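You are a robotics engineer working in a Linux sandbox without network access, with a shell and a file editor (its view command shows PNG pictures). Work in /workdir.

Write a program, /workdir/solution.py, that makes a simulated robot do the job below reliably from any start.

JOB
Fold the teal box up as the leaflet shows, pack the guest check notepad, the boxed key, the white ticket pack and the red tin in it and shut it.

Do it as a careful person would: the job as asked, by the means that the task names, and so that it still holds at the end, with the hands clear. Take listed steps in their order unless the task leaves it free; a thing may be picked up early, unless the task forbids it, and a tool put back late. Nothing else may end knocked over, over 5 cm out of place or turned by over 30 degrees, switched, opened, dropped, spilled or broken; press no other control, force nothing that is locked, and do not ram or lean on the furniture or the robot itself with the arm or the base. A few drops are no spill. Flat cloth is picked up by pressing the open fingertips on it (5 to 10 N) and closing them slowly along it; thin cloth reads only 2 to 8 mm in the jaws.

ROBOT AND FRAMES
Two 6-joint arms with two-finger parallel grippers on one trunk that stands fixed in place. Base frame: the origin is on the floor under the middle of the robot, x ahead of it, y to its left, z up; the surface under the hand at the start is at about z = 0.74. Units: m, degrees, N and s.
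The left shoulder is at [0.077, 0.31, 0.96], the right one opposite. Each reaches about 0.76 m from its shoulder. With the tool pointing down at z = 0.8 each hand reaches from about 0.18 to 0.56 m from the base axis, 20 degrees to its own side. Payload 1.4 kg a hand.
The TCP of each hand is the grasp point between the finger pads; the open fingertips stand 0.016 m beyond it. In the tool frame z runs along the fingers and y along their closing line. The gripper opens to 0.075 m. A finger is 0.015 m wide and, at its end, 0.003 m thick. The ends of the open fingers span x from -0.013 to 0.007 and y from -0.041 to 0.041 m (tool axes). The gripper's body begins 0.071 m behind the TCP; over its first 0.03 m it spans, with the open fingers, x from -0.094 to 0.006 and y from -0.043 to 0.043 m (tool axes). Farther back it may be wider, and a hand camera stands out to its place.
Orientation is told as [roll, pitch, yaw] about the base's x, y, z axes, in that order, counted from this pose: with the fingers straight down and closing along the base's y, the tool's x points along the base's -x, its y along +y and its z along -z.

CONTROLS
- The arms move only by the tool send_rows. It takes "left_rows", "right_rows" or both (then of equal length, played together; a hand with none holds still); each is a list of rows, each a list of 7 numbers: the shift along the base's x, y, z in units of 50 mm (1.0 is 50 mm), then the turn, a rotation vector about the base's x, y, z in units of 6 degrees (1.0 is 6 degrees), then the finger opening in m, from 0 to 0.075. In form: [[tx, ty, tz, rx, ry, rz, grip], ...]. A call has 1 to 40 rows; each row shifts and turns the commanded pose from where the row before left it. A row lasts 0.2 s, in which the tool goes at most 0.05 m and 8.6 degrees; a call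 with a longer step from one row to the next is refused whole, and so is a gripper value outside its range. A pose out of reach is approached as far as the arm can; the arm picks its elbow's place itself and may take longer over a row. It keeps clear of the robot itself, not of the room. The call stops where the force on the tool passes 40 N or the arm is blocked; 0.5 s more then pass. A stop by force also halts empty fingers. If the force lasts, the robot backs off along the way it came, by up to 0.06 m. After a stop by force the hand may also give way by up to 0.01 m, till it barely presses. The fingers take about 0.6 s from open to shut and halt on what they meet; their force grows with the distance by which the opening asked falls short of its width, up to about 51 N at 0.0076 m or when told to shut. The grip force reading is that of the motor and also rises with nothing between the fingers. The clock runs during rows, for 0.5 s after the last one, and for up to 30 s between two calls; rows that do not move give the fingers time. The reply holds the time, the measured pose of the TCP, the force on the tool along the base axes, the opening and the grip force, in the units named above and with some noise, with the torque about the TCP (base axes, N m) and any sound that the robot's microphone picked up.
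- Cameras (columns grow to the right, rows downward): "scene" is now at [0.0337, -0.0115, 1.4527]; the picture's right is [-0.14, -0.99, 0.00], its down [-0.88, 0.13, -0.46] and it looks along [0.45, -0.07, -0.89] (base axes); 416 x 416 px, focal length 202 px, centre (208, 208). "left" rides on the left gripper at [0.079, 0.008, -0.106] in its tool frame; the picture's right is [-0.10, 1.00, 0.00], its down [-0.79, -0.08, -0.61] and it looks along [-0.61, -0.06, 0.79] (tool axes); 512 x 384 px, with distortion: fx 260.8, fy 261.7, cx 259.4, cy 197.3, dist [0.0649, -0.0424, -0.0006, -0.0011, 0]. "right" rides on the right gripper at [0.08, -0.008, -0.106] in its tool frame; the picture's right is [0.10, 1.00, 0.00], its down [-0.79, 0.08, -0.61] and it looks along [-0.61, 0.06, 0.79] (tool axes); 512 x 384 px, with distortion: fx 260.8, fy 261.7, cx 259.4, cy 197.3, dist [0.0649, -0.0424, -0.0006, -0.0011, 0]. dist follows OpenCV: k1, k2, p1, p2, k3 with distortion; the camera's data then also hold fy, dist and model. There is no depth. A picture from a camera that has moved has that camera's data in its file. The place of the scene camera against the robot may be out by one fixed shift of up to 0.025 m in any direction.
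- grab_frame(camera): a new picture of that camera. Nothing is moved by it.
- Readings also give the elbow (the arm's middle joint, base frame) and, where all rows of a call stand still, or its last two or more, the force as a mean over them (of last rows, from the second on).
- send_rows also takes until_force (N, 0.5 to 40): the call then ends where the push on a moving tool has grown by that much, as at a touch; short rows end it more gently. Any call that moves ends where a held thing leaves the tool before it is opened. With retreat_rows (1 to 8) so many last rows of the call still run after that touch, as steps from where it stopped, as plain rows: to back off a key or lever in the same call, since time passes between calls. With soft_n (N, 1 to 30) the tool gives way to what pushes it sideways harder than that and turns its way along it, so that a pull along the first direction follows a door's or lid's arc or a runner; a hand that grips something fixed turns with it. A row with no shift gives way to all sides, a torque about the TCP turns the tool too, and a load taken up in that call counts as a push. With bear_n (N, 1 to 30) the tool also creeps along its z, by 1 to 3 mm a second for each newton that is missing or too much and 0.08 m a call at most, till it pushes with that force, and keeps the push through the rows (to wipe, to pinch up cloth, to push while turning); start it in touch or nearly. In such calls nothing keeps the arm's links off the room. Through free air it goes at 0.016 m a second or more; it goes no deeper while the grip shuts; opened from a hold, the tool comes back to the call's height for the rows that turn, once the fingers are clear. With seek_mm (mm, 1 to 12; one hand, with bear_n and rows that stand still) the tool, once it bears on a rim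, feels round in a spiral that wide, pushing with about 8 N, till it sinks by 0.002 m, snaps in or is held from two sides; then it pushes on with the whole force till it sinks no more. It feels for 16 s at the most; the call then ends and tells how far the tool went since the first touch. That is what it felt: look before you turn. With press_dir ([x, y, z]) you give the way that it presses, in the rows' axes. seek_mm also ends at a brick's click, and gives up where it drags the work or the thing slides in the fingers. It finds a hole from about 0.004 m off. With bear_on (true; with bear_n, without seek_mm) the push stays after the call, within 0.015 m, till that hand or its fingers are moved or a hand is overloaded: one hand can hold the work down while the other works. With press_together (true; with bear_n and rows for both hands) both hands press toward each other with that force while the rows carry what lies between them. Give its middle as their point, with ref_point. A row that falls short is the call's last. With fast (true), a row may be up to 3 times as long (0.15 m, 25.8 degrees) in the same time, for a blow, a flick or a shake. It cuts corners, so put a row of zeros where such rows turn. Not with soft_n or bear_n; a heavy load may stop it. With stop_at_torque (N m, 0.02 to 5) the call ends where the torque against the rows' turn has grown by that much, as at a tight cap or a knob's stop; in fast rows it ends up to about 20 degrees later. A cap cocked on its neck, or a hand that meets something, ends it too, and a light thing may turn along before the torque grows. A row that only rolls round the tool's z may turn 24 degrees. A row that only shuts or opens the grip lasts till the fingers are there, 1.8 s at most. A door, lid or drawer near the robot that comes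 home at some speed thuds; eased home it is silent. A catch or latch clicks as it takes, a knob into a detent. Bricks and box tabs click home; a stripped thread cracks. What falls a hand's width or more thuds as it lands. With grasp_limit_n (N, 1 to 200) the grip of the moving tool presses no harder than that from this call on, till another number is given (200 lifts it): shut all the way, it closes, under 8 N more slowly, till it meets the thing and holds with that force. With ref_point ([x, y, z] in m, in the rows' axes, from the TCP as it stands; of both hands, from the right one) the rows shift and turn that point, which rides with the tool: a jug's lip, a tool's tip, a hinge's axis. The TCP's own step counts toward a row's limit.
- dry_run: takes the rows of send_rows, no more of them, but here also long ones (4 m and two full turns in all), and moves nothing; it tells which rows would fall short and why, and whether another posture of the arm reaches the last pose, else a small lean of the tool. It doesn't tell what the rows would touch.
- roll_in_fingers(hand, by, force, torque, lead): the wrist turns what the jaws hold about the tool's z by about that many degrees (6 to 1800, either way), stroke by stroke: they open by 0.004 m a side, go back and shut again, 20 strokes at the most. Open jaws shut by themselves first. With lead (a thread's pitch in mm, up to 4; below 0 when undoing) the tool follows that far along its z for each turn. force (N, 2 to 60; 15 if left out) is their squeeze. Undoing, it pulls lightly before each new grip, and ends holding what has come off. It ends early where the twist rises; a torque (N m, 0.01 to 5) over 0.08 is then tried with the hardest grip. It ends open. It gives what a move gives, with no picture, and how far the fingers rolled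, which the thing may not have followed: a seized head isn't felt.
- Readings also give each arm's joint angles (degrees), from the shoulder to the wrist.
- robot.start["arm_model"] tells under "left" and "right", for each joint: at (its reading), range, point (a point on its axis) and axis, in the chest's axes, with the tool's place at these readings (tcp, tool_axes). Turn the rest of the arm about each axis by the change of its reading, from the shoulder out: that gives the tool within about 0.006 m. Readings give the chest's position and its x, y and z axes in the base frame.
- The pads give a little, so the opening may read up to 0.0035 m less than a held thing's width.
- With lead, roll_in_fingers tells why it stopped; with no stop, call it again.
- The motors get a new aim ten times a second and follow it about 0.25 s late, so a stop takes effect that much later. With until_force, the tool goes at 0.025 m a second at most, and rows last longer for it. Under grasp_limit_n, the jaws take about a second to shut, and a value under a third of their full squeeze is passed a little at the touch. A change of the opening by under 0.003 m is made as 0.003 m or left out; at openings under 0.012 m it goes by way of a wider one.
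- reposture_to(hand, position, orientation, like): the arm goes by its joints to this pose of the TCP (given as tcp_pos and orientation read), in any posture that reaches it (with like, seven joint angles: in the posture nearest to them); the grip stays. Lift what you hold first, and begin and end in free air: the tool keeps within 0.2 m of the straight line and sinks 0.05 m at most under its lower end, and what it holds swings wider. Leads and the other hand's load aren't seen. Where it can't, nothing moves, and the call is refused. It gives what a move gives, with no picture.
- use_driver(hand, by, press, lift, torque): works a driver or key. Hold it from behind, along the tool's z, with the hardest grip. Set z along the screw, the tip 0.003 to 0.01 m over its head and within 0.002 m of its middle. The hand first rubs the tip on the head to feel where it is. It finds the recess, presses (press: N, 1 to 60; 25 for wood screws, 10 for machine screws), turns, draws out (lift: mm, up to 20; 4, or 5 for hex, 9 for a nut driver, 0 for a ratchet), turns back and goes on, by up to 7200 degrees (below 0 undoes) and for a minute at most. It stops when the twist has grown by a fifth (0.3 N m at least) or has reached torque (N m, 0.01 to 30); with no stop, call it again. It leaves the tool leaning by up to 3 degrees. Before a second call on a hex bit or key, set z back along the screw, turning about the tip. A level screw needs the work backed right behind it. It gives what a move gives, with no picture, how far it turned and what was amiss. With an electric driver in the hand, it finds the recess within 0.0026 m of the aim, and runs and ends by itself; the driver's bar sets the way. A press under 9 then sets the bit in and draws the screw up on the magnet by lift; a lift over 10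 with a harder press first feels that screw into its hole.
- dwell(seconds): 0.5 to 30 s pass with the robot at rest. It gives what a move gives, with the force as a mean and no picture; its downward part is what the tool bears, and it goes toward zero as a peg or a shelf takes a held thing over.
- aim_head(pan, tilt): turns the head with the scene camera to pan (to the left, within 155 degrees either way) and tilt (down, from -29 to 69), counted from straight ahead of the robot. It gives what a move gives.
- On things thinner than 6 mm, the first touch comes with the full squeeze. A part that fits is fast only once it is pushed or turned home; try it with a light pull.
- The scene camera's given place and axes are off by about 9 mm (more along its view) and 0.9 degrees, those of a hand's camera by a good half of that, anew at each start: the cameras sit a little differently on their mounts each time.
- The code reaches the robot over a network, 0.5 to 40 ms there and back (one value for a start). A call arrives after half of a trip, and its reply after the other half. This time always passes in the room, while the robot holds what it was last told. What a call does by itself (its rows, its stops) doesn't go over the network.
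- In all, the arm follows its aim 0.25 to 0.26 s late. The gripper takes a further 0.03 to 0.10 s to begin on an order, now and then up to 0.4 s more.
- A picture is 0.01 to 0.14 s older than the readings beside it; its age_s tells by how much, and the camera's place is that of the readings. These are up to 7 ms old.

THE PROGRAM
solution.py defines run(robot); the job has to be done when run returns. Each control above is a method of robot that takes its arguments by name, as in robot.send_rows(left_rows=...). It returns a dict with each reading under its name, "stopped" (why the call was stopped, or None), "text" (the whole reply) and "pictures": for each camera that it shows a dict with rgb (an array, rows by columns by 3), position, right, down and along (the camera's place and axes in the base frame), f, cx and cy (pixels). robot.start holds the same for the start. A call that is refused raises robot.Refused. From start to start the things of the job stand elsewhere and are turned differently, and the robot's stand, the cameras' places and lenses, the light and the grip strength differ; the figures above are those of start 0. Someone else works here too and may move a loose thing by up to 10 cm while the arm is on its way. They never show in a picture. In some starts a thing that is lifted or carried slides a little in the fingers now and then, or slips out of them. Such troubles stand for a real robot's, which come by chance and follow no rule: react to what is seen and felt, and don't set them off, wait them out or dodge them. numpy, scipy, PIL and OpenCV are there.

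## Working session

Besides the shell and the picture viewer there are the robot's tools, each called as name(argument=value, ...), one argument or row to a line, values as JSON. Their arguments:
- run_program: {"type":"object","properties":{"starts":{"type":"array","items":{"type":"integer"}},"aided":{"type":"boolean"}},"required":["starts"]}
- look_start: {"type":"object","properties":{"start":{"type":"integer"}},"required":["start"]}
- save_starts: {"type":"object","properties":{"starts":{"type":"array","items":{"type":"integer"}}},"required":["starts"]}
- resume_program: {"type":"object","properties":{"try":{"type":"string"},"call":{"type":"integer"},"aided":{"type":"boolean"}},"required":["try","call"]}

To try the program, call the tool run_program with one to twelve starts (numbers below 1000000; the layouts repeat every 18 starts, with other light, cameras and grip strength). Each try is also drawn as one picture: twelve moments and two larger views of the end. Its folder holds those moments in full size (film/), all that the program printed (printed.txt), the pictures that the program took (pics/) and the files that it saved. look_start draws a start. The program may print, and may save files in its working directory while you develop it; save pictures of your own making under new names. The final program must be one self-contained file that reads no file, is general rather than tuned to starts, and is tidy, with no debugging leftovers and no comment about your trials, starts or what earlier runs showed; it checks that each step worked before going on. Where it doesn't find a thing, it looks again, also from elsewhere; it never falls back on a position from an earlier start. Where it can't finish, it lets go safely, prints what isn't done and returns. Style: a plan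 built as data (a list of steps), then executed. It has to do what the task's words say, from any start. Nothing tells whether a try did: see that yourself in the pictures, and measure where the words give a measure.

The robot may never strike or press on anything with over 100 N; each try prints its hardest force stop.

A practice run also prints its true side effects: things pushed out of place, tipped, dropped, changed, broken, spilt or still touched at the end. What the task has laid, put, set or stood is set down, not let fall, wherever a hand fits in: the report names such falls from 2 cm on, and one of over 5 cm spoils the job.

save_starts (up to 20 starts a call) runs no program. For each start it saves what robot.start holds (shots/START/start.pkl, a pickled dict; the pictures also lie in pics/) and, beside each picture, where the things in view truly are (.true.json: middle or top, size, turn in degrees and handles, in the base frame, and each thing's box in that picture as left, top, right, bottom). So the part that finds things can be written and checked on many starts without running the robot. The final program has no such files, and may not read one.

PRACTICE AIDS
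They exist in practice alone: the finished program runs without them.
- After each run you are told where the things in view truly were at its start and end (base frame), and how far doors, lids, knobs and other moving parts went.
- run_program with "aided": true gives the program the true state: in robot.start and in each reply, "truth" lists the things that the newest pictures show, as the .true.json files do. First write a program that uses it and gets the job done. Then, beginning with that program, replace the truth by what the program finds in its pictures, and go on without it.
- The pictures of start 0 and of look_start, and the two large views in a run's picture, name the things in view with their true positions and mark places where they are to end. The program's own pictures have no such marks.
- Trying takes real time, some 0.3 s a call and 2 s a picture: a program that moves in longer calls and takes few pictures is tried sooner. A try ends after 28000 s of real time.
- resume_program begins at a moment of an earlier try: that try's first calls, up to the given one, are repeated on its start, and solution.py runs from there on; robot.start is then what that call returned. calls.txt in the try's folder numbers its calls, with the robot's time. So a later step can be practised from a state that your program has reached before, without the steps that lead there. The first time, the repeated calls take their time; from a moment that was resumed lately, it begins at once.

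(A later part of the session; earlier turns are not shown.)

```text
truly, at the start (base frame, m): teal box middle [0.405, -0.343, 0.741], turned 3.0 degrees; guest check notepad middle [0.367, 0.122, 0.748], turned 31.0 degrees; teal box inside top [0.405, -0.342, 0.742], turned 3.0 degrees; boxed key middle [0.257, 0.08, 0.748], turned -89.0 degrees; white ticket pack middle [0.46, 0.024, 0.748], turned -9.0 degrees; red tin middle [0.505, 0.14, 0.748], turned 125.0 degrees; teal box left lid wing middle [0.277, -0.144, 0.741], turned to 0.0 degrees (shut 90.0, open 0.0); teal box left back ear middle [0.272, -0.248, 0.741], turned to 0.0 degrees (shut 90.0, open 0.0); teal box lid middle [0.396, -0.142, 0.741], turned to 0.0 degrees (shut 90.0, open 0.0); teal box back wall middle [0.4, -0.241, 0.741], turned to -0.0 degrees (shut 90.0, open 0.0); teal box lid flap middle [0.391, -0.048, 0.741], turned to -0.0 degrees (shut 90.0, open 0.0); teal box left side middle [0.277, -0.349, 0.741], turned to 0.0 degrees (shut 90.0, open 0.0); teal box right lid wing middle [0.514, -0.133, 0.741], turned to 0.0 degrees (shut 90.0, open 0.0); teal box right back ear middle [0.528, -0.236, 0.741], turned to 0.0 degrees (shut 90.0, open 0.0); teal box left front ear middle [0.282, -0.45, 0.741], turned to -0.0 degrees (shut 90.0, open 0.0); leaflet middle [0.659, -0.155, 0.873], turned -84.0 degrees
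truly, at the end (base frame, m): white ticket pack middle [0.339, -0.41, 0.766], turned -88.0 degrees; red tin middle [0.34, -0.352, 0.766], turned 112.0 degrees; teal box wall top middle [0.343, -0.458, 0.796], turned to 88.9 degrees (shut 90.0, open 0.0); teal box left front ear middle [0.271, -0.459, 0.769], turned to 89.6 degrees (shut 90.0, open 0.0); teal box left lid wing middle [0.246, -0.385, 0.775], turned to 94.3 degrees (shut 90.0, open 0.0); teal box lid middle [0.342, -0.38, 0.796], turned to 91.9 degrees (shut 90.0, open 0.0); teal box left side middle [0.241, -0.387, 0.769], turned to 89.3 degrees (shut 90.0, open 0.0); teal box lid flap middle [0.343, -0.452, 0.773], turned to 87.9 degrees (shut 90.0, open 0.0); teal box inner wall middle [0.343, -0.455, 0.769], turned to 90.4 degrees (shut 90.0, open 0.0); teal box front wall middle [0.343, -0.461, 0.769], turned to 89.5 degrees (shut 90.0, open 0.0); teal box back wall middle [0.341, -0.31, 0.769], turned to 87.8 degrees (shut 90.0, open 0.0); teal box right front ear middle [0.414, -0.457, 0.768], turned to 89.6 degrees (shut 90.0, open 0.0); teal box right side middle [0.443, -0.385, 0.769], turned to 90.8 degrees (shut 90.0, open 0.0); short divider middle [0.266, -0.725, 0.755], turned -90.0 degrees; short divider middle [0.3, -0.725, 0.755], turned -90.0 degrees; long divider middle [0.334, -0.725, 0.755], turned -90.0 degrees
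truly, parts that move: teal box left lid wing turns from 90 (shut) to 0 (open) degrees: 0 at the start, 0 to 159.1 on the way, 94.3 at the end; teal box left back ear turns from 90 (shut) to 0 (open) degrees: 0 at the start, -16.9 to 151.7 on the way, 89.5 at the end; teal box lid turns from 90 (shut) to 0 (open) degrees: 0 at the start, -1.6 to 91.9 on the way, 91.9 at the end; teal box back wall turns from 90 (shut) to 0 (open) degrees: -0 at the start, -0.6 to 90.4 on the way, 87.8 at the end; teal box lid flap turns from 90 (shut) to 0 (open) degrees: -0 at the start, -0.1 to 107.3 on the way, 87.9 at the end; teal box left side turns from 90 (shut) to 0 (open) degrees: 0 at the start, 0 to 145.3 on the way, 89.3 at the end; teal box right lid wing turns from 90 (shut) to 0 (open) degrees: 0 at the start, 0 to 158.8 on the way, 94.6 at the end; teal box right back ear turns from 90 (shut) to 0 (open) degrees: 0 at the start, -18.3 to 152.3 on the way, 87.6 at the end
done 738

start 1076: the program ran to its end; ended at 1293 s after 736 calls; force stops 0; side effects: none; picture: runs/098_start1076/film.png
truly, at the start (base frame, m): teal box middle [0.384, -0.247, 0.741], turned 1.0 degrees; guest check notepad middle [0.373, 0.163, 0.748], turned -19.0 degrees; teal box inside top [0.384, -0.246, 0.742], turned 1.0 degrees; boxed key middle [0.369, 0.265, 0.748], turned 173.0 degrees; white ticket pack middle [0.54, 0.109, 0.748], turned -123.0 degrees; red tin middle [0.462, 0.166, 0.748], turned 98.0 degrees; teal box left back ear middle [0.254, -0.147, 0.741], turned to 0.0 degrees (shut 90.0, open 0.0); teal box back wall middle [0.383, -0.145, 0.741], turned to -0.0 degrees (shut 90.0, open 0.0); teal box left lid wing middle [0.262, -0.044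, 0.741], turned to 0.0 degrees (shut 90.0, open 0.0); teal box lid middle [0.381, -0.046, 0.741], turned to 0.0 degrees (shut 90.0, open 0.0); teal box left side middle [0.256, -0.249, 0.741], turned to 0.0 degrees (shut 90.0, open 0.0); teal box lid flap middle [0.38, 0.048, 0.741], turned to -0.0 degrees (shut 90.0, open 0.0); teal box right back ear middle [0.511, -0.143, 0.741], turned to 0.0 degrees (shut 90.0, open 0.0); teal box right lid wing middle [0.5, -0.041, 0.741], turned to 0.0 degrees (shut 90.0, open 0.0); teal box right side middle [0.513, -0.245, 0.741], turned to 0.0 degrees (shut 90.0, open 0.0); teal box left front ear middle [0.257, -0.35, 0.741], turned to -0.0 degrees (shut 90.0, open 0.0)
truly, at the end (base frame, m): white ticket pack middle [0.421, -0.348, 0.766], turned 115.0 degrees; red tin middle [0.4, -0.297, 0.766], turned 130.0 degrees; teal box left lid wing middle [0.324, -0.364, 0.773], turned to 94.2 degrees (shut 90.0, open 0.0); teal box left side middle [0.32, -0.369, 0.769], turned to 89.5 degrees (shut 90.0, open 0.0); teal box wall top middle [0.442, -0.392, 0.796], turned to 88.2 degrees (shut 90.0, open 0.0); teal box lid middle [0.409, -0.321, 0.794], turned to 93.6 degrees (shut 90.0, open 0.0); short divider middle [0.266, -0.625, 0.755], turned -90.0 degrees; short divider middle [0.3, -0.625, 0.755], turned -90.0 degrees; teal box inner wall middle [0.441, -0.39, 0.769], turned to 91.0 degrees (shut 90.0, open 0.0); teal box lid flap middle [0.439, -0.387, 0.769], turned to 86.3 degrees (shut 90.0, open 0.0); teal box front wall middle [0.443, -0.395, 0.769], turned to 89.5 degrees (shut 90.0, open 0.0); long divider middle [0.334, -0.625, 0.755], turned -90.0 degrees; divider rest middle [0.3, -0.625, 0.746], turned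 -90.0 degrees; teal box back wall middle [0.38, -0.258, 0.769], turned to 87.9 degrees (shut 90.0, open 0.0); keepsake box lid middle [0.47, -0.608, 0.756], turned -90.0 degrees; teal box right lid wing middle [0.497, -0.285, 0.773], turned to 95.9 degrees (shut 90.0, open 0.0)
truly, parts that move: teal box left back ear turns from 90 (shut) to 0 (open) degrees: 0 at the start, -12.9 to 152.3 on the way, 88.7 at the end; teal box back wall turns from 90 (shut) to 0 (open) degrees: -0 at the start, -1.7 to 90.4 on the way, 87.9 at the end; teal box left lid wing turns from 90 (shut) to 0 (open) degrees: 0 at the start, 0 to 158.6 on the way, 94.2 at the end; teal box lid turns from 90 (shut) to 0 (open) degrees: 0 at the start, -1.2 to 93.6 on the way, 93.6 at the end; teal box left side turns from 90 (shut) to 0 (open) degrees: 0 at the start, 0 to 144.2 on the way, 89.5 at the end; teal box lid flap turns from 90 (shut) to 0 (open) degrees: -0 at the start, -0.1 to 107 on the way, 86.3 at the end; teal box right back ear turns from 90 (shut) to 0 (open) degrees: 0 at the start, -7 to 146.1 on the way, 90 at the end; teal box right lid wing turns from 90 (shut) to 0 (open) degrees: 0 at the start, 0 to 161.4 on the way, 95.9 at the end
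done 736

start 1077: the program ran to its end; ended at 1236 s after 685 calls; force stops 0; side effects: none; picture: runs/098_start1077/film.png
truly, at the start (base frame, m): teal box middle [0.387, -0.188, 0.741], turned -18.0 degrees; guest check notepad middle [0.439, 0.121, 0.75], turned -90.0 degrees; teal box inside top [0.387, -0.186, 0.742], turned -18.0 degrees; boxed key middle [0.315, 0.125, 0.748], turned 63.0 degrees; white ticket pack middle [0.612, 0.144, 0.748], turned 91.0 degrees; red tin middle [0.598, 0.233, 0.748], turned 119.0 degrees; teal box left side middle [0.265, -0.147, 0.741], turned to 0.0 degrees (shut 90.0, open 0.0); teal box left lid wing middle [0.338, 0.044, 0.741], turned to 0.0 degrees (shut 90.0, open 0.0); teal box left back ear middle [0.297, -0.051, 0.741], turned to 0.0 degrees (shut 90.0, open 0.0); teal box lid flap middle [0.479, 0.093, 0.741], turned to -0.0 degrees (shut 90.0, open 0.0); teal box back wall middle [0.419, -0.09, 0.741], turned to -0.0 degrees (shut 90.0, open 0.0); teal box left front ear middle [0.233, -0.244, 0.741], turned to 0.0 degrees (shut 90.0, open 0.0); teal box front wall middle [0.355, -0.285, 0.741], turned to -0.0 degrees (shut 90.0, open 0.0); teal box lid middle [0.449, 0.003, 0.741], turned to -0.0 degrees (shut 90.0, open 0.0); teal box wall top middle [0.346, -0.313, 0.741], turned to -0.0 degrees (shut 90.0, open 0.0); teal box inner wall middle [0.336, -0.341, 0.741], turned to -0.0 degrees (shut 90.0, open 0.0)
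truly, at the end (base frame, m): red tin middle [0.405, -0.268, 0.766], turned 164.0 degrees; teal box left lid wing middle [0.336, -0.341, 0.773], turned to 96.4 degrees (shut 90.0, open 0.0); teal box left side middle [0.332, -0.345, 0.769], turned to 89.4 degrees (shut 90.0, open 0.0); short divider middle [0.316, -0.625, 0.755], turned -90.0 degrees; teal box wall top middle [0.456, -0.358, 0.796], turned to 86.2 degrees (shut 90.0, open 0.0); teal box lid middle [0.417, -0.29, 0.794], turned to 93.3 degrees (shut 90.0, open 0.0); short divider middle [0.35, -0.625, 0.755], turned -90.0 degrees; divider rest middle [0.35, -0.625, 0.746], turned -90.0 degrees; teal box inner wall middle [0.454, -0.355, 0.769], turned to 93.0 degrees (shut 90.0, open 0.0); teal box lid flap middle [0.453, -0.352, 0.769], turned to 86.7 degrees (shut 90.0, open 0.0); teal box front wall middle [0.457, -0.36, 0.769], turned to 89.5 degrees (shut 90.0, open 0.0); long divider middle [0.384, -0.625, 0.755], turned -90.0 degrees; teal box back wall middle [0.382, -0.229, 0.769], turned to 88.2 degrees (shut 90.0, open 0.0); teal box right back ear middle [0.446, -0.196, 0.769], turned to 89.5 degrees (shut 90.0, open 0.0); teal box right lid wing middle [0.502, -0.245, 0.773], turned to 94.4 degrees (shut 90.0, open 0.0); keepsake box lid middle [0.52, -0.608, 0.756], turned -90.0 degrees
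truly, parts that move: teal box left side turns from 90 (shut) to 0 (open) degrees: 0 at the start, 0 to 144.6 on the way, 89.4 at the end; teal box left lid wing turns from 90 (shut) to 0 (open) degrees: 0 at the start, 0 to 162.4 on the way, 96.4 at the end; teal box left back ear turns from 90 (shut) to 0 (open) degrees: 0 at the start, -13.8 to 152.9 on the way, 89.1 at the end; teal box lid flap turns from 90 (shut) to 0 (open) degrees: -0 at the start, -0 to 110.2 on the way, 86.7 at the end; teal box back wall turns from 90 (shut) to 0 (open) degrees: -0 at the start, -1.7 to 90.4 on the way, 88.2 at the end; teal box left front ear turns from 90 (shut) to 0 (open) degrees: 0 at the start, -0.1 to 152.6 on the way, 89.6 at the end; teal box front wall turns from 90 (shut) to 0 (open) degrees: -0 at the start, -0.2 to 90.5 on the way, 89.5 at the end; teal box lid turns from 90 (shut) to 0 (open) degrees: -0 at the start, -1.4 to 93.3 on the way, 93.3 at the end
done 685

start 1078: the program ran to its end; ended at 1167 s after 608 calls; force stops 0; side effects: none; picture: runs/098_start1078/film.png
truly, at the start (base frame, m): teal box middle [0.43, -0.277, 0.741], turned 15.0 degrees; guest check notepad middle [0.46, 0.153, 0.748], turned -28.0 degrees; teal box inside top [0.43, -0.276, 0.742], turned 15.0 degrees; boxed key middle [0.333, 0.161, 0.748], turned -73.0 degrees; white ticket pack middle [0.551, 0.19, 0.748], turned 160.0 degrees; red tin middle [0.67, 0.078, 0.748], turned 168.0 degrees; teal box left lid wing middle [0.263, -0.11, 0.741], turned to 0.0 degrees (shut 90.0, open 0.0); teal box lid middle [0.378, -0.083, 0.741], turned to 0.0 degrees (shut 90.0, open 0.0); teal box lid flap middle [0.354, 0.008, 0.741], turned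 to -0.0 degrees (shut 90.0, open 0.0); teal box left back ear middle [0.28, -0.212, 0.741], turned to 0.0 degrees (shut 90.0, open 0.0); teal box back wall middle [0.404, -0.178, 0.741], turned to -0.0 degrees (shut 90.0, open 0.0); teal box left side middle [0.306, -0.31, 0.741], turned to 0.0 degrees (shut 90.0, open 0.0); teal box right lid wing middle [0.492, -0.049, 0.741], turned to 0.0 degrees (shut 90.0, open 0.0); teal box right back ear middle [0.528, -0.146, 0.741], turned to 0.0 degrees (shut 90.0, open 0.0); teal box left front ear middle [0.332, -0.408, 0.741], turned to -0.0 degrees (shut 90.0, open 0.0); teal box right side middle [0.554, -0.244, 0.741], turned to 0.0 degrees (shut 90.0, open 0.0)
truly, at the end (base frame, m): red tin middle [0.414, -0.312, 0.766], turned 119.0 degrees; teal box left lid wing middle [0.342, -0.38, 0.774], turned to 94.1 degrees (shut 90.0, open 0.0); teal box left side middle [0.338, -0.385, 0.769], turned to 89.4 degrees (shut 90.0, open 0.0); teal box lid middle [0.426, -0.334, 0.795], turned to 92.8 degrees (shut 90.0, open 0.0); teal box wall top middle [0.461, -0.404, 0.796], turned to 87.7 degrees (shut 90.0, open 0.0); teal box lid flap middle [0.458, -0.399, 0.771], turned to 87.1 degrees (shut 90.0, open 0.0); teal box inner wall middle [0.46, -0.402, 0.769], turned to 91.6 degrees (shut 90.0, open 0.0); teal box front wall middle [0.462, -0.406, 0.769], turned to 89.5 degrees (shut 90.0, open 0.0); teal box back wall middle [0.395, -0.272, 0.769], turned to 87.9 degrees (shut 90.0, open 0.0); short divider middle [0.316, -0.675, 0.755], turned -90.0 degrees; short divider middle [0.35, -0.675, 0.755], turned -90.0 degrees; divider rest middle [0.35, -0.675, 0.746], turned -90.0 degrees; long divider middle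 [0.384, -0.675, 0.755], turned -90.0 degrees; teal box right lid wing middle [0.514, -0.294, 0.774], turned to 92.6 degrees (shut 90.0, open 0.0); teal box right side middle [0.519, -0.294, 0.769], turned to 89.4 degrees (shut 90.0, open 0.0); keepsake box lid middle [0.52, -0.658, 0.756], turned -90.0 degrees
truly, parts that move: teal box left lid wing turns from 90 (shut) to 0 (open) degrees: 0 at the start, 0 to 158.5 on the way, 94.1 at the end; teal box lid turns from 90 (shut) to 0 (open) degrees: 0 at the start, -1.4 to 92.8 on the way, 92.8 at the end; teal box lid flap turns from 90 (shut) to 0 (open) degrees: -0 at the start, -0.1 to 111.1 on the way, 87.1 at the end; teal box left back ear turns from 90 (shut) to 0 (open) degrees: 0 at the start, -4.5 to 152.2 on the way, 88.5 at the end; teal box back wall turns from 90 (shut) to 0 (open) degrees: -0 at the start, -1 to 90.4 on the way, 87.9 at the end; teal box left side turns from 90 (shut) to 0 (open) degrees: 0 at the start, 0 to 140.2 on the way, 89.4 at the end; teal box right lid wing turns from 90 (shut) to 0 (open) degrees: 0 at the start, 0 to 156.1 on the way, 92.6 at the end; teal box right back ear turns from 90 (shut) to 0 (open) degrees: 0 at the start, -12.1 to 149.8 on the way, 90 at the end
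done 608

start 1079: the program ran to its end; ended at 1163 s after 651 calls; force stops 0; side effects: none; picture: runs/098_start1079/film.png
truly, at the start (base frame, m): teal box middle [0.402, -0.272, 0.741], turned 18.0 degrees; guest check notepad middle [0.433, 0.203, 0.748], turned -15.0 degrees; teal box inside top [0.402, -0.271, 0.742], turned 18.0 degrees; boxed key middle [0.321, 0.165, 0.748], turned -65.0 degrees; white ticket pack middle [0.567, 0.214, 0.748], turned -99.0 degrees; red tin middle [0.553, 0.074, 0.748], turned 68.0 degrees; teal box left back ear middle [0.249, -0.215, 0.741], turned to 0.0 degrees (shut 90.0, open 0.0); teal box back wall middle [0.371, -0.175, 0.741], turned to -0.0 degrees (shut 90.0, open 0.0); teal box left lid wing middle [0.226, -0.114, 0.741], turned to 0.0 degrees (shut 90.0, open 0.0); teal box lid middle [0.34, -0.081, 0.741], turned to -0.0 degrees (shut 90.0, open 0.0); teal box left side middle [0.28, -0.312, 0.741], turned to 0.0 degrees (shut 90.0, open 0.0); teal box lid flap middle [0.311, 0.008, 0.741], turned to -0.0 degrees (shut 90.0, open 0.0); teal box right lid wing middle [0.452, -0.041, 0.741], turned to 0.0 degrees (shut 90.0, open 0.0); teal box right back ear middle [0.493, -0.136, 0.741], turned to 0.0 degrees (shut 90.0, open 0.0); teal box right side middle [0.524, -0.233, 0.741], turned to 0.0 degrees (shut 90.0, open 0.0); teal box left front ear middle [0.311, -0.408, 0.741], turned to -0.0 degrees (shut 90.0, open 0.0)
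truly, at the end (base frame, m): white ticket pack middle [0.401, -0.372, 0.766], turned 109.0 degrees; red tin middle [0.381, -0.318, 0.766], turned 95.0 degrees; teal box left lid wing middle [0.3, -0.379, 0.775], turned to 96.8 degrees (shut 90.0, open 0.0); teal box left side middle [0.295, -0.383, 0.769], turned to 89.3 degrees (shut 90.0, open 0.0); teal box wall top middle [0.414, -0.418, 0.796], turned to 88.4 degrees (shut 90.0, open 0.0); teal box lid middle [0.389, -0.344, 0.796], turned to 92.1 degrees (shut 90.0, open 0.0); teal box lid flap middle [0.412, -0.412, 0.773], turned to 87.8 degrees (shut 90.0, open 0.0); teal box inner wall middle [0.413, -0.415, 0.769], turned to 90.9 degrees (shut 90.0, open 0.0); teal box front wall middle [0.415, -0.42, 0.769], turned to 89.5 degrees (shut 90.0, open 0.0); short divider middle [0.316, -0.625, 0.755], turned -90.0 degrees; teal box back wall middle [0.365, -0.278, 0.769], turned to 87.8 degrees (shut 90.0, open 0.0); short divider middle [0.35, -0.625, 0.755], turned -90.0 degrees; divider rest middle [0.35, -0.625, 0.746], turned -90.0 degrees; long divider middle [0.384, -0.625, 0.755], turned -90.0 degrees; teal box right side middle [0.486, -0.316, 0.769], turned to 89.3 degrees (shut 90.0, open 0.0); keepsake box lid middle [0.52, -0.608, 0.756], turned -90.0 degrees
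truly, parts that move: teal box left back ear turns from 90 (shut) to 0 (open) degrees: 0 at the start, -21.4 to 152.7 on the way, 90 at the end; teal box back wall turns from 90 (shut) to 0 (open) degrees: -0 at the start, -0.7 to 90.4 on the way, 87.8 at the end; teal box left lid wing turns from 90 (shut) to 0 (open) degrees: 0 at the start, 0 to 162.8 on the way, 96.8 at the end; teal box lid turns from 90 (shut) to 0 (open) degrees: -0 at the start, -1.3 to 92.1 on the way, 92.1 at the end; teal box left side turns from 90 (shut) to 0 (open) degrees: 0 at the start, 0 to 146.8 on the way, 89.3 at the end; teal box lid flap turns from 90 (shut) to 0 (open) degrees: -0 at the start, -0.1 to 105.1 on the way, 87.8 at the end; teal box right lid wing turns from 90 (shut) to 0 (open) degrees: 0 at the start, 0 to 160 on the way, 95.6 at the end; teal box right back ear turns from 90 (shut) to 0 (open) degrees: 0 at the start, -21.3 to 150 on the way, 90 at the end
done 651

start 1080: the program ran to its end; ended at 1525 s after 872 calls; force stops 0; side effects: none; picture: runs/098_start1080/film.png
truly, at the start (base frame, m): teal box middle [0.442, -0.293, 0.741], turned -3.0 degrees; guest check notepad middle [0.525, 0.176, 0.748], turned 109.0 degrees; teal box inside top [0.442, -0.292, 0.742], turned -3.0 degrees; boxed key middle [0.41, 0.143, 0.748], turned -101.0 degrees; white ticket pack middle [0.635, 0.149, 0.748], turned 20.0 degrees; red tin middle [0.408, 0.257, 0.748], turned 173.0 degrees; teal box left back ear middle [0.318, -0.186, 0.741], turned to 0.0 degrees (shut 90.0, open 0.0); teal box left lid wing middle [0.332, -0.084, 0.741], turned to 0.0 degrees (shut 90.0, open 0.0); teal box back wall middle [0.446, -0.191,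 0.741], turned to -0.0 degrees (shut 90.0, open 0.0); teal box lid middle [0.451, -0.093, 0.741], turned to 0.0 degrees (shut 90.0, open 0.0); teal box left side middle [0.313, -0.288, 0.741], turned to 0.0 degrees (shut 90.0, open 0.0); teal box lid flap middle [0.455, 0.001, 0.741], turned to -0.0 degrees (shut 90.0, open 0.0); teal box right back ear middle [0.575, -0.198, 0.741], turned to 0.0 degrees (shut 90.0, open 0.0); teal box right lid wing middle [0.57, -0.095, 0.741], turned to 0.0 degrees (shut 90.0, open 0.0); teal box left front ear middle [0.309, -0.389, 0.741], turned to -0.0 degrees (shut 90.0, open 0.0); teal box front wall middle [0.437, -0.396, 0.741], turned to -0.0 degrees (shut 90.0, open 0.0)
truly, at the end (base frame, m): red tin middle [0.415, -0.315, 0.766], turned -99.0 degrees; teal box left lid wing middle [0.328, -0.361, 0.773], turned to 93.4 degrees (shut 90.0, open 0.0); teal box left side middle [0.324, -0.364, 0.769], turned to 89.4 degrees (shut 90.0, open 0.0); teal box wall top middle [0.437, -0.416, 0.796], turned to 87.9 degrees (shut 90.0, open 0.0); teal box lid middle [0.422, -0.339, 0.795], turned to 93.1 degrees (shut 90.0, open 0.0); teal box lid flap middle [0.436, -0.41, 0.77], turned to 86.8 degrees (shut 90.0, open 0.0); teal box inner wall middle [0.437, -0.413, 0.769], turned to 91.4 degrees (shut 90.0, open 0.0); teal box front wall middle [0.438, -0.418, 0.769], turned to 89.5 degrees (shut 90.0, open 0.0); short divider middle [0.366, -0.625, 0.755], turned -90.0 degrees; teal box back wall middle [0.409, -0.27, 0.769], turned to 87.9 degrees (shut 90.0, open 0.0); short divider middle [0.4, -0.625, 0.755], turned -90.0 degrees; divider rest middle [0.4, -0.625, 0.746], turned -90.0 degrees; teal box right front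 ear middle [0.508, -0.402, 0.769], turned to 89.6 degrees (shut 90.0, open 0.0); long divider middle [0.434, -0.625, 0.755], turned -90.0 degrees; teal box right side middle [0.523, -0.325, 0.769], turned to 89.4 degrees (shut 90.0, open 0.0); keepsake box lid middle [0.57, -0.61, 0.756], turned -89.0 degrees
truly, parts that move: teal box left back ear turns from 90 (shut) to 0 (open) degrees: 0 at the start, -20 to 152.1 on the way, 88.6 at the end; teal box left lid wing turns from 90 (shut) to 0 (open) degrees: 0 at the start, 0 to 157.7 on the way, 93.4 at the end; teal box back wall turns from 90 (shut) to 0 (open) degrees: -0 at the start, -2.6 to 90.4 on the way, 87.9 at the end; teal box lid turns from 90 (shut) to 0 (open) degrees: 0 at the start, -1.5 to 93.1 on the way, 93.1 at the end; teal box left side turns from 90 (shut) to 0 (open) degrees: 0 at the start, 0 to 146.4 on the way, 89.4 at the end; teal box lid flap turns from 90 (shut) to 0 (open) degrees: -0 at the start, -0 to 114.7 on the way, 86.8 at the end; teal box right back ear turns from 90 (shut) to 0 (open) degrees: 0 at the start, -16.2 to 146.7 on the way, 90 at the end; teal box right lid wing turns from 90 (shut) to 0 (open) degrees: 0 at the start, 0 to 164.8 on the way, 98.7 at the end
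705 Trying again: the guest check notepad did not get into the box.
done 872

start 1081: the program ran to its end; ended at 1260 s after 725 calls; force stops 0; side effects: none; picture: runs/098_start1081/film.png
truly, at the start (base frame, m): teal box middle [0.343, -0.285, 0.741], turned 16.0 degrees; guest check notepad middle [0.361, 0.087, 0.749], turned -176.0 degrees; teal box inside top [0.342, -0.284, 0.742], turned 16.0 degrees; boxed key middle [0.237, 0.056, 0.75], turned -81.0 degrees; white ticket pack middle [0.497, 0.046, 0.748], turned 26.0 degrees; red tin middle [0.491, -0.046, 0.748], turned -142.0 degrees; teal box back wall middle [0.314, -0.187, 0.741], turned to -0.0 degrees (shut 90.0, open 0.0); teal box lid flap middle [0.26, -0.001, 0.741], turned to -0.0 degrees (shut 90.0, open 0.0); teal box left back ear middle [0.191, -0.223, 0.741], turned to 0.0 degrees (shut 90.0, open 0.0); teal box left side middle [0.219, -0.321, 0.741], turned to -0.0 degrees (shut 90.0, open 0.0); teal box right back ear middle [0.437, -0.152, 0.741], turned to 0.0 degrees (shut 90.0, open 0.0); teal box lid middle [0.287, -0.092, 0.741], turned to -0.0 degrees (shut 90.0, open 0.0); teal box right side middle [0.466, -0.249, 0.741], turned to 0.0 degrees (shut 90.0, open 0.0); teal box front wall middle [0.371, -0.383, 0.741], turned to -0.0 degrees (shut 90.0, open 0.0); teal box left lid wing middle [0.171, -0.122, 0.741], turned to 0.0 degrees (shut 90.0, open 0.0); teal box wall top middle [0.379, -0.412, 0.741], turned to -0.0 degrees (shut 90.0, open 0.0)
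truly, at the end (base frame, m): white ticket pack middle [0.401, -0.369, 0.766], turned -69.0 degrees; teal box left lid wing middle [0.297, -0.379, 0.773], turned to 94.4 degrees (shut 90.0, open 0.0); teal box left side middle [0.293, -0.383, 0.769], turned to 89.4 degrees (shut 90.0, open 0.0); teal box wall top middle [0.413, -0.415, 0.796], turned to 87.9 degrees (shut 90.0, open 0.0); teal box lid middle [0.385, -0.342, 0.795], turned to 93.2 degrees (shut 90.0, open 0.0); teal box lid flap middle [0.411, -0.409, 0.77], turned to 86.7 degrees (shut 90.0, open 0.0); teal box inner wall middle [0.412, -0.413, 0.769], turned to 91.4 degrees (shut 90.0, open 0.0); teal box front wall middle [0.414, -0.417, 0.769], turned to 89.5 degrees (shut 90.0, open 0.0); teal box back wall middle [0.361, -0.277, 0.769], turned to 87.9 degrees (shut 90.0, open 0.0); teal box right lid wing middle [0.477, -0.311, 0.773], turned to 91.0 degrees (shut 90.0, open 0.0); teal box right side middle [0.482, -0.312, 0.769], turned to 89.4 degrees (shut 90.0, open 0.0); short divider middle [0.266, -0.725, 0.755], turned -90.0 degrees; short divider middle [0.3, -0.725, 0.755], turned -90.0 degrees; long divider middle [0.334, -0.725, 0.755], turned -90.0 degrees; divider rest middle [0.3, -0.725, 0.746], turned -90.0 degrees; keepsake box lid middle [0.47, -0.708, 0.756], turned -90.0 degrees
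truly, parts that move: teal box back wall turns from 90 (shut) to 0 (open) degrees: -0 at the start, -1.2 to 90.4 on the way, 87.9 at the end; teal box lid flap turns from 90 (shut) to 0 (open) degrees: -0 at the start, -0.1 to 105.3 on the way, 86.7 at the end; teal box left back ear turns from 90 (shut) to 0 (open) degrees: 0 at the start, -12.2 to 152.7 on the way, 88.7 at the end; teal box left side turns from 90 (shut) to 0 (open) degrees: -0 at the start, -0 to 144.4 on the way, 89.4 at the end; teal box right back ear turns from 90 (shut) to 0 (open) degrees: 0 at the start, -12.5 to 148.9 on the way, 87.1 at the end; teal box lid turns from 90 (shut) to 0 (open) degrees: -0 at the start, -1.4 to 93.2 on the way, 93.2 at the end; teal box right side turns from 90 (shut) to 0 (open) degrees: 0 at the start, 0 to 146.5 on the way, 89.4 at the end; teal box front wall turns from 90 (shut) to 0 (open) degrees: -0 at the start, -0.2 to 90.5 on the way, 89.5 at the end
done 725

start 1082: the program ran to its end; ended at 1339 s after 731 calls; force stops 0; side effects: none; picture: runs/098_start1082/film.png
truly, at the start (base frame, m): teal box middle [0.429, -0.271, 0.741], turned 21.0 degrees; guest check notepad middle [0.491, 0.124, 0.748], turned 7.0 degrees; teal box inside top [0.428, -0.27, 0.742], turned 21.0 degrees; boxed key middle [0.373, 0.098, 0.749], turned 131.0 degrees; white ticket pack middle [0.574, 0.023, 0.748], turned 139.0 degrees; red tin middle [0.671, 0.031, 0.748], turned -118.0 degrees; teal box back wall middle [0.393, -0.175, 0.741], turned to -0.0 degrees (shut 90.0, open 0.0); teal box left back ear middle [0.273, -0.221, 0.741], turned to 0.0 degrees (shut 90.0, open 0.0); teal box left side middle [0.308, -0.316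, 0.741], turned to -0.0 degrees (shut 90.0, open 0.0); teal box lid middle [0.358, -0.083, 0.741], turned to -0.0 degrees (shut 90.0, open 0.0); teal box left lid wing middle [0.246, -0.121, 0.741], turned to -0.0 degrees (shut 90.0, open 0.0); teal box right back ear middle [0.513, -0.131, 0.741], turned to 0.0 degrees (shut 90.0, open 0.0); teal box front wall middle [0.464, -0.366, 0.741], turned to -0.0 degrees (shut 90.0, open 0.0); teal box right side middle [0.549, -0.226, 0.741], turned to 0.0 degrees (shut 90.0, open 0.0); teal box left front ear middle [0.344, -0.411, 0.741], turned to -0.0 degrees (shut 90.0, open 0.0); teal box wall top middle [0.475, -0.394, 0.741], turned to -0.0 degrees (shut 90.0, open 0.0)
truly, at the end (base frame, m): red tin middle [0.42, -0.329, 0.766], turned -87.0 degrees; teal box left lid wing middle [0.343, -0.397, 0.773], turned to 93.3 degrees (shut 90.0, open 0.0); teal box left side middle [0.339, -0.401, 0.769], turned to 89.4 degrees (shut 90.0, open 0.0); teal box lid middle [0.429, -0.354, 0.795], turned to 93.2 degrees (shut 90.0, open 0.0); teal box wall top middle [0.461, -0.426, 0.796], turned to 87.5 degrees (shut 90.0, open 0.0); teal box inner wall middle [0.46, -0.423, 0.769], turned to 91.7 degrees (shut 90.0, open 0.0); teal box front wall middle [0.462, -0.428, 0.769], turned to 89.5 degrees (shut 90.0, open 0.0); teal box back wall middle [0.401, -0.29, 0.769], turned to 87.9 degrees (shut 90.0, open 0.0); short divider middle [0.366, -0.675, 0.755], turned -90.0 degrees; short divider middle [0.4, -0.675, 0.755], turned -90.0 degrees; divider rest middle [0.4, -0.675, 0.746], turned -90.0 degrees; long divider middle [0.434, -0.675, 0.755], turned -90.0 degrees; teal box right side middle [0.524, -0.318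, 0.769], turned to 89.4 degrees (shut 90.0, open 0.0)
truly, parts that move: teal box back wall turns from 90 (shut) to 0 (open) degrees: -0 at the start, -0.7 to 90.4 on the way, 87.9 at the end; teal box left back ear turns from 90 (shut) to 0 (open) degrees: 0 at the start, -26.9 to 152.9 on the way, 88.7 at the end; teal box left side turns from 90 (shut) to 0 (open) degrees: -0 at the start, -0 to 148.7 on the way, 89.4 at the end; teal box lid turns from 90 (shut) to 0 (open) degrees: -0 at the start, -1.5 to 93.2 on the way, 93.2 at the end; teal box left lid wing turns from 90 (shut) to 0 (open) degrees: -0 at the start, -0 to 157.3 on the way, 93.3 at the end; teal box right back ear turns from 90 (shut) to 0 (open) degrees: 0 at the start, -7.4 to 146.7 on the way, 90 at the end; teal box front wall turns from 90 (shut) to 0 (open) degrees: -0 at the start, -0.2 to 90.5 on the way, 89.5 at the end; teal box right side turns from 90 (shut) to 0 (open) degrees: 0 at the start, 0 to 141.4 on the way, 89.4 at the end
done 731

start 1083: the program ran to its end; ended at 1006 s after 603 calls; force stops 0; side effects: none; picture: runs/098_start1083/film.png
truly, at the start (base frame, m): teal box middle [0.401, -0.252, 0.741], turned 6.0 degrees; guest check notepad middle [0.553, 0.141, 0.748], turned -83.0 degrees; teal box inside top [0.401, -0.251, 0.742], turned 6.0 degrees; boxed key middle [0.367, 0.183, 0.748], turned -108.0 degrees; white ticket pack middle [0.571, 0.24, 0.748], turned 32.0 degrees; red tin middle [0.51, 0.055, 0.748], turned -13.0 degrees; teal box left lid wing middle [0.26, -0.062, 0.741], turned to 0.0 degrees (shut 90.0, open 0.0); teal box left back ear middle [0.262, -0.165, 0.741], turned to 0.0 degrees (shut 90.0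, open 0.0); teal box back wall middle [0.39, -0.15, 0.741], turned to -0.0 degrees (shut 90.0, open 0.0); teal box lid middle [0.379, -0.052, 0.741], turned to 0.0 degrees (shut 90.0, open 0.0); teal box left side middle [0.273, -0.266, 0.741], turned to 0.0 degrees (shut 90.0, open 0.0); teal box lid flap middle [0.369, 0.042, 0.741], turned to -0.0 degrees (shut 90.0, open 0.0); teal box right lid wing middle [0.497, -0.036, 0.741], turned to 0.0 degrees (shut 90.0, open 0.0); teal box right back ear middle [0.517, -0.137, 0.741], turned to 0.0 degrees (shut 90.0, open 0.0); teal box left front ear middle [0.284, -0.367, 0.741], turned to -0.0 degrees (shut 90.0, open 0.0); teal box right side middle [0.529, -0.238, 0.741], turned to 0.0 degrees (shut 90.0, open 0.0)
truly, at the end (base frame, m): teal box middle [0.334, -0.38, 0.741], turned 0.0 degrees; guest check notepad middle [0.627, 0.11, 0.748], turned -89.0 degrees; teal box inside top [0.334, -0.378, 0.742], turned 0.0 degrees; boxed key middle [0.367, 0.183, 0.748], turned -108.0 degrees; white ticket pack middle [0.571, 0.24, 0.748], turned 32.0 degrees; red tin middle [0.51, 0.055, 0.748], turned -13.0 degrees; teal box wall top middle [0.335, -0.452, 0.796], turned to 87.2 degrees (shut 90.0, open 0.0); teal box left side middle [0.233, -0.38, 0.769], turned to 89.2 degrees (shut 90.0, open 0.0); teal box inner wall middle [0.335, -0.449, 0.769], turned to 92.1 degrees (shut 90.0, open 0.0); teal box front wall middle [0.335, -0.454, 0.769], turned to 89.5 degrees (shut 90.0, open 0.0); teal box left back ear middle [0.262, -0.307, 0.769], turned to 88.7 degrees (shut 90.0, open 0.0); short divider middle [0.266, -0.625, 0.755], turned -90.0 degrees; short divider middle [0.3, -0.625, 0.755], turned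 -90.0 degrees; teal box left lid wing middle [0.239, -0.2, 0.819], turned to 98.8 degrees (shut 90.0, open 0.0); teal box right side middle [0.436, -0.379, 0.769], turned to 89.1 degrees (shut 90.0, open 0.0); teal box back wall middle [0.334, -0.281, 0.754], turned to 27.8 degrees (shut 90.0, open 0.0)
truly, parts that move: teal box left lid wing turns from 90 (shut) to 0 (open) degrees: 0 at the start, 0 to 165.5 on the way, 98.8 at the end; teal box left back ear turns from 90 (shut) to 0 (open) degrees: 0 at the start, -19 to 152.5 on the way, 88.7 at the end; teal box back wall turns from 90 (shut) to 0 (open) degrees: -0 at the start, -1 to 73.7 on the way, 27.8 at the end; teal box lid turns from 90 (shut) to 0 (open) degrees: 0 at the start, -1 to 0.5 on the way, -1 at the end; teal box left side turns from 90 (shut) to 0 (open) degrees: 0 at the start, 0 to 146 on the way, 89.2 at the end; teal box lid flap turns from 90 (shut) to 0 (open) degrees: -0 at the start, -0.1 to 104.9 on the way, 61 at the end; teal box right lid wing turns from 90 (shut) to 0 (open) degrees: 0 at the start, 0 to 156.2 on the way, 92.6 at the end; teal box right back ear turns from 90 (shut) to 0 (open) degrees: 0 at the start, -6.9 to 151.6 on the way, 88.4 at the end
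594 Trying again: no hand gets at the guest check notepad.
597 Trying again: no hand gets at the guest check notepad.
600 Trying again: no hand gets at the guest check notepad.
603 STOPPED in step 13 no hand gets at the guest check notepad
```

```bash
cd /workdir; sed -n '/STEP 13/,$p' runs/098_start1083/dev.txt | cut -c1-190 | head -60; echo; sed -n '/STEP 13/,/STEP 14/p' runs/098_start1080/dev.txt | cut -c1-190 | head -90
```

```text
#581 STEP 13 pack the guest check notepad t=975
#583   see (0.334,-0.381,1) shares [0.67]  
#584   spot guest check notepad scene (0.559,0.144,6) 1.51 
#584  carry guest check notepad left 20 cost 4.0 room 99 merit 35.0 (0.559,0.144,6) -> (0.325,0.040,0)
#586   spot guest check notepad left (0.550,0.142,8) 1.33 
#593   spot guest check notepad scene (0.631,0.115,0) 1.38 
#594   see (0.334,-0.381,0) shares [0.66]  
#594  choose the guest check notepad None
#594 FAILED no hand gets at the guest check notepad
#595   see (0.334,-0.381,0) shares [0.67]  
#596   see (0.334,-0.381,0) shares [0.66]  
#597   spot guest check notepad scene (0.631,0.114,0) 1.39 
#597  choose the guest check notepad None
#597 FAILED no hand gets at the guest check notepad
#598   see (0.334,-0.381,0) shares [0.67]  
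#599   see (0.334,-0.381,0) shares [0.67]  
#600   spot guest check notepad scene (0.631,0.114,0) 1.39 
#600  choose the guest check notepad None
#600 FAILED no hand gets at the guest check notepad
#601   see (0.334,-0.381,0) shares [0.66]  
#602   see (0.334,-0.381,0) shares [0.65]  
#603   spot guest check notepad scene (0.631,0.115,0) 1.39 
#603  choose the guest check notepad None
#603 FAILED no hand gets at the guest check notepad
#603 STOPPED no hand gets at the guest check notepad
#603 END t=1001 None

#606 STEP 13 pack the guest check notepad t=1022
#608   see (0.420,-0.338,11) shares [0.63]  
#609   spot guest check notepad scene (0.527,0.179,18) 1.60 
#609  carry guest check notepad left 10 cost 2.0 room 99 merit 29.4 (0.527,0.179,18) -> (0.490,0.065,60)
#611   spot guest check notepad left (0.522,0.175,20) 1.38 
#621   spot guest check notepad left (0.489,0.062,60) 1.38 
#621  carry guest check notepad left 0 cost 0.0 room 99 merit 31.4 (0.489,0.062,60) -> (0.490,0.065,60)
#623   spot guest check notepad left (0.487,0.062,60) 1.53 
#633   spot guest check notepad left (0.487,0.063,58) 1.54 
#633  carry guest check notepad left 0 cost 0.0 room 99 merit 31.4 (0.487,0.063,58) -> (0.490,0.065,60)
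#635   spot guest check notepad left (0.487,0.062,60) 1.52 
#645   spot guest check notepad left (0.489,0.065,58) 1.52 
#645  carry guest check notepad left 0 cost 0.0 room 99 merit 31.4 (0.489,0.065,58) -> (0.490,0.065,60)
#647   spot guest check notepad left (0.489,0.065,60) 1.51 
#657   spot guest check notepad left (0.489,0.065,60) 1.52 
#657  carry guest check notepad left 0 cost 0.0 room 99 merit 31.4 (0.489,0.065,60) -> (0.490,0.065,60)
#659   spot guest check notepad left (0.489,0.065,60) 1.52 
#669   spot guest check notepad left (0.487,0.065,60) 1.53 
#669  carry guest check notepad left 0 cost 0.0 room 99 merit 31.4 (0.487,0.065,60) -> (0.490,0.065,-120)
#671   spot guest check notepad left (0.490,0.066,60) 1.53 
#681   spot guest check notepad left (0.489,0.065,60) 1.51 
#681  carry guest check notepad left 0 cost 0.0 room 99 merit 31.4 (0.489,0.065,60) -> (0.490,0.065,60)
#683   spot guest check notepad left (0.489,0.063,62) 1.51 
#693   spot guest check notepad left (0.487,0.065,58) 1.52 
#693  carry guest check notepad left 0 cost 0.0 room 99 merit 31.4 (0.487,0.065,58) -> (0.490,0.065,60)
#695   spot guest check notepad left (0.487,0.065,60) 1.51 
#705   spot guest check notepad left (0.487,0.065,58) 1.50 
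#705 FAILED the guest check notepad did not get into the box
#709   see (0.420,-0.338,11) shares [0.62]  
#710   see (0.420,-0.338,11) shares [0.62]  
#711   spot guest check notepad scene (0.492,0.068,58) 1.61 
#711  carry guest check notepad left 0 cost 0.0 room 99 merit 31.4 (0.492,0.068,58) -> (0.490,0.065,60)
#713   spot guest check notepad left (0.487,0.067,60) 1.52 
#723   spot guest check notepad left (0.487,0.065,60) 1.51 
#723  carry guest check notepad left 0 cost 0.0 room 99 merit 31.4 (0.487,0.065,60) -> (0.490,0.065,-120)
#725   spot guest check notepad left (0.490,0.066,60) 1.53 
#735   spot guest check notepad left (0.487,0.063,60) 1.54 
#735  carry guest check notepad left 0 cost 0.0 room 99 merit 31.4 (0.487,0.063,60) -> (0.490,0.065,-120)
#737   spot guest check notepad left (0.490,0.065,60) 1.54 
#742   ! stop ['travel', 'fly', 'set_down'] stopped in row 12 (left hand): the held thing left the tool; the commanded pose is now the measured one []
#746   spot guest check notepad scene (0.462,0.079,14) 1.58 
#747   see (0.420,-0.338,11) shares [0.62]  
#747  carry guest check notepad right 30 cost 6.0 room 99 merit 6.0 (0.462,0.079,14) -> (0.414,-0.306,11)
#749   spot guest check notepad right (0.462,0.079,14) 1.28 
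#756   see right (0.418,-0.336,10) shares [0.44]  
#762   spot guest check notepad right (0.549,-0.179,24) 0.33 (0.409,-0.306,10) 1.23 
#762 STEP 14 pack the boxed key t=1276
```

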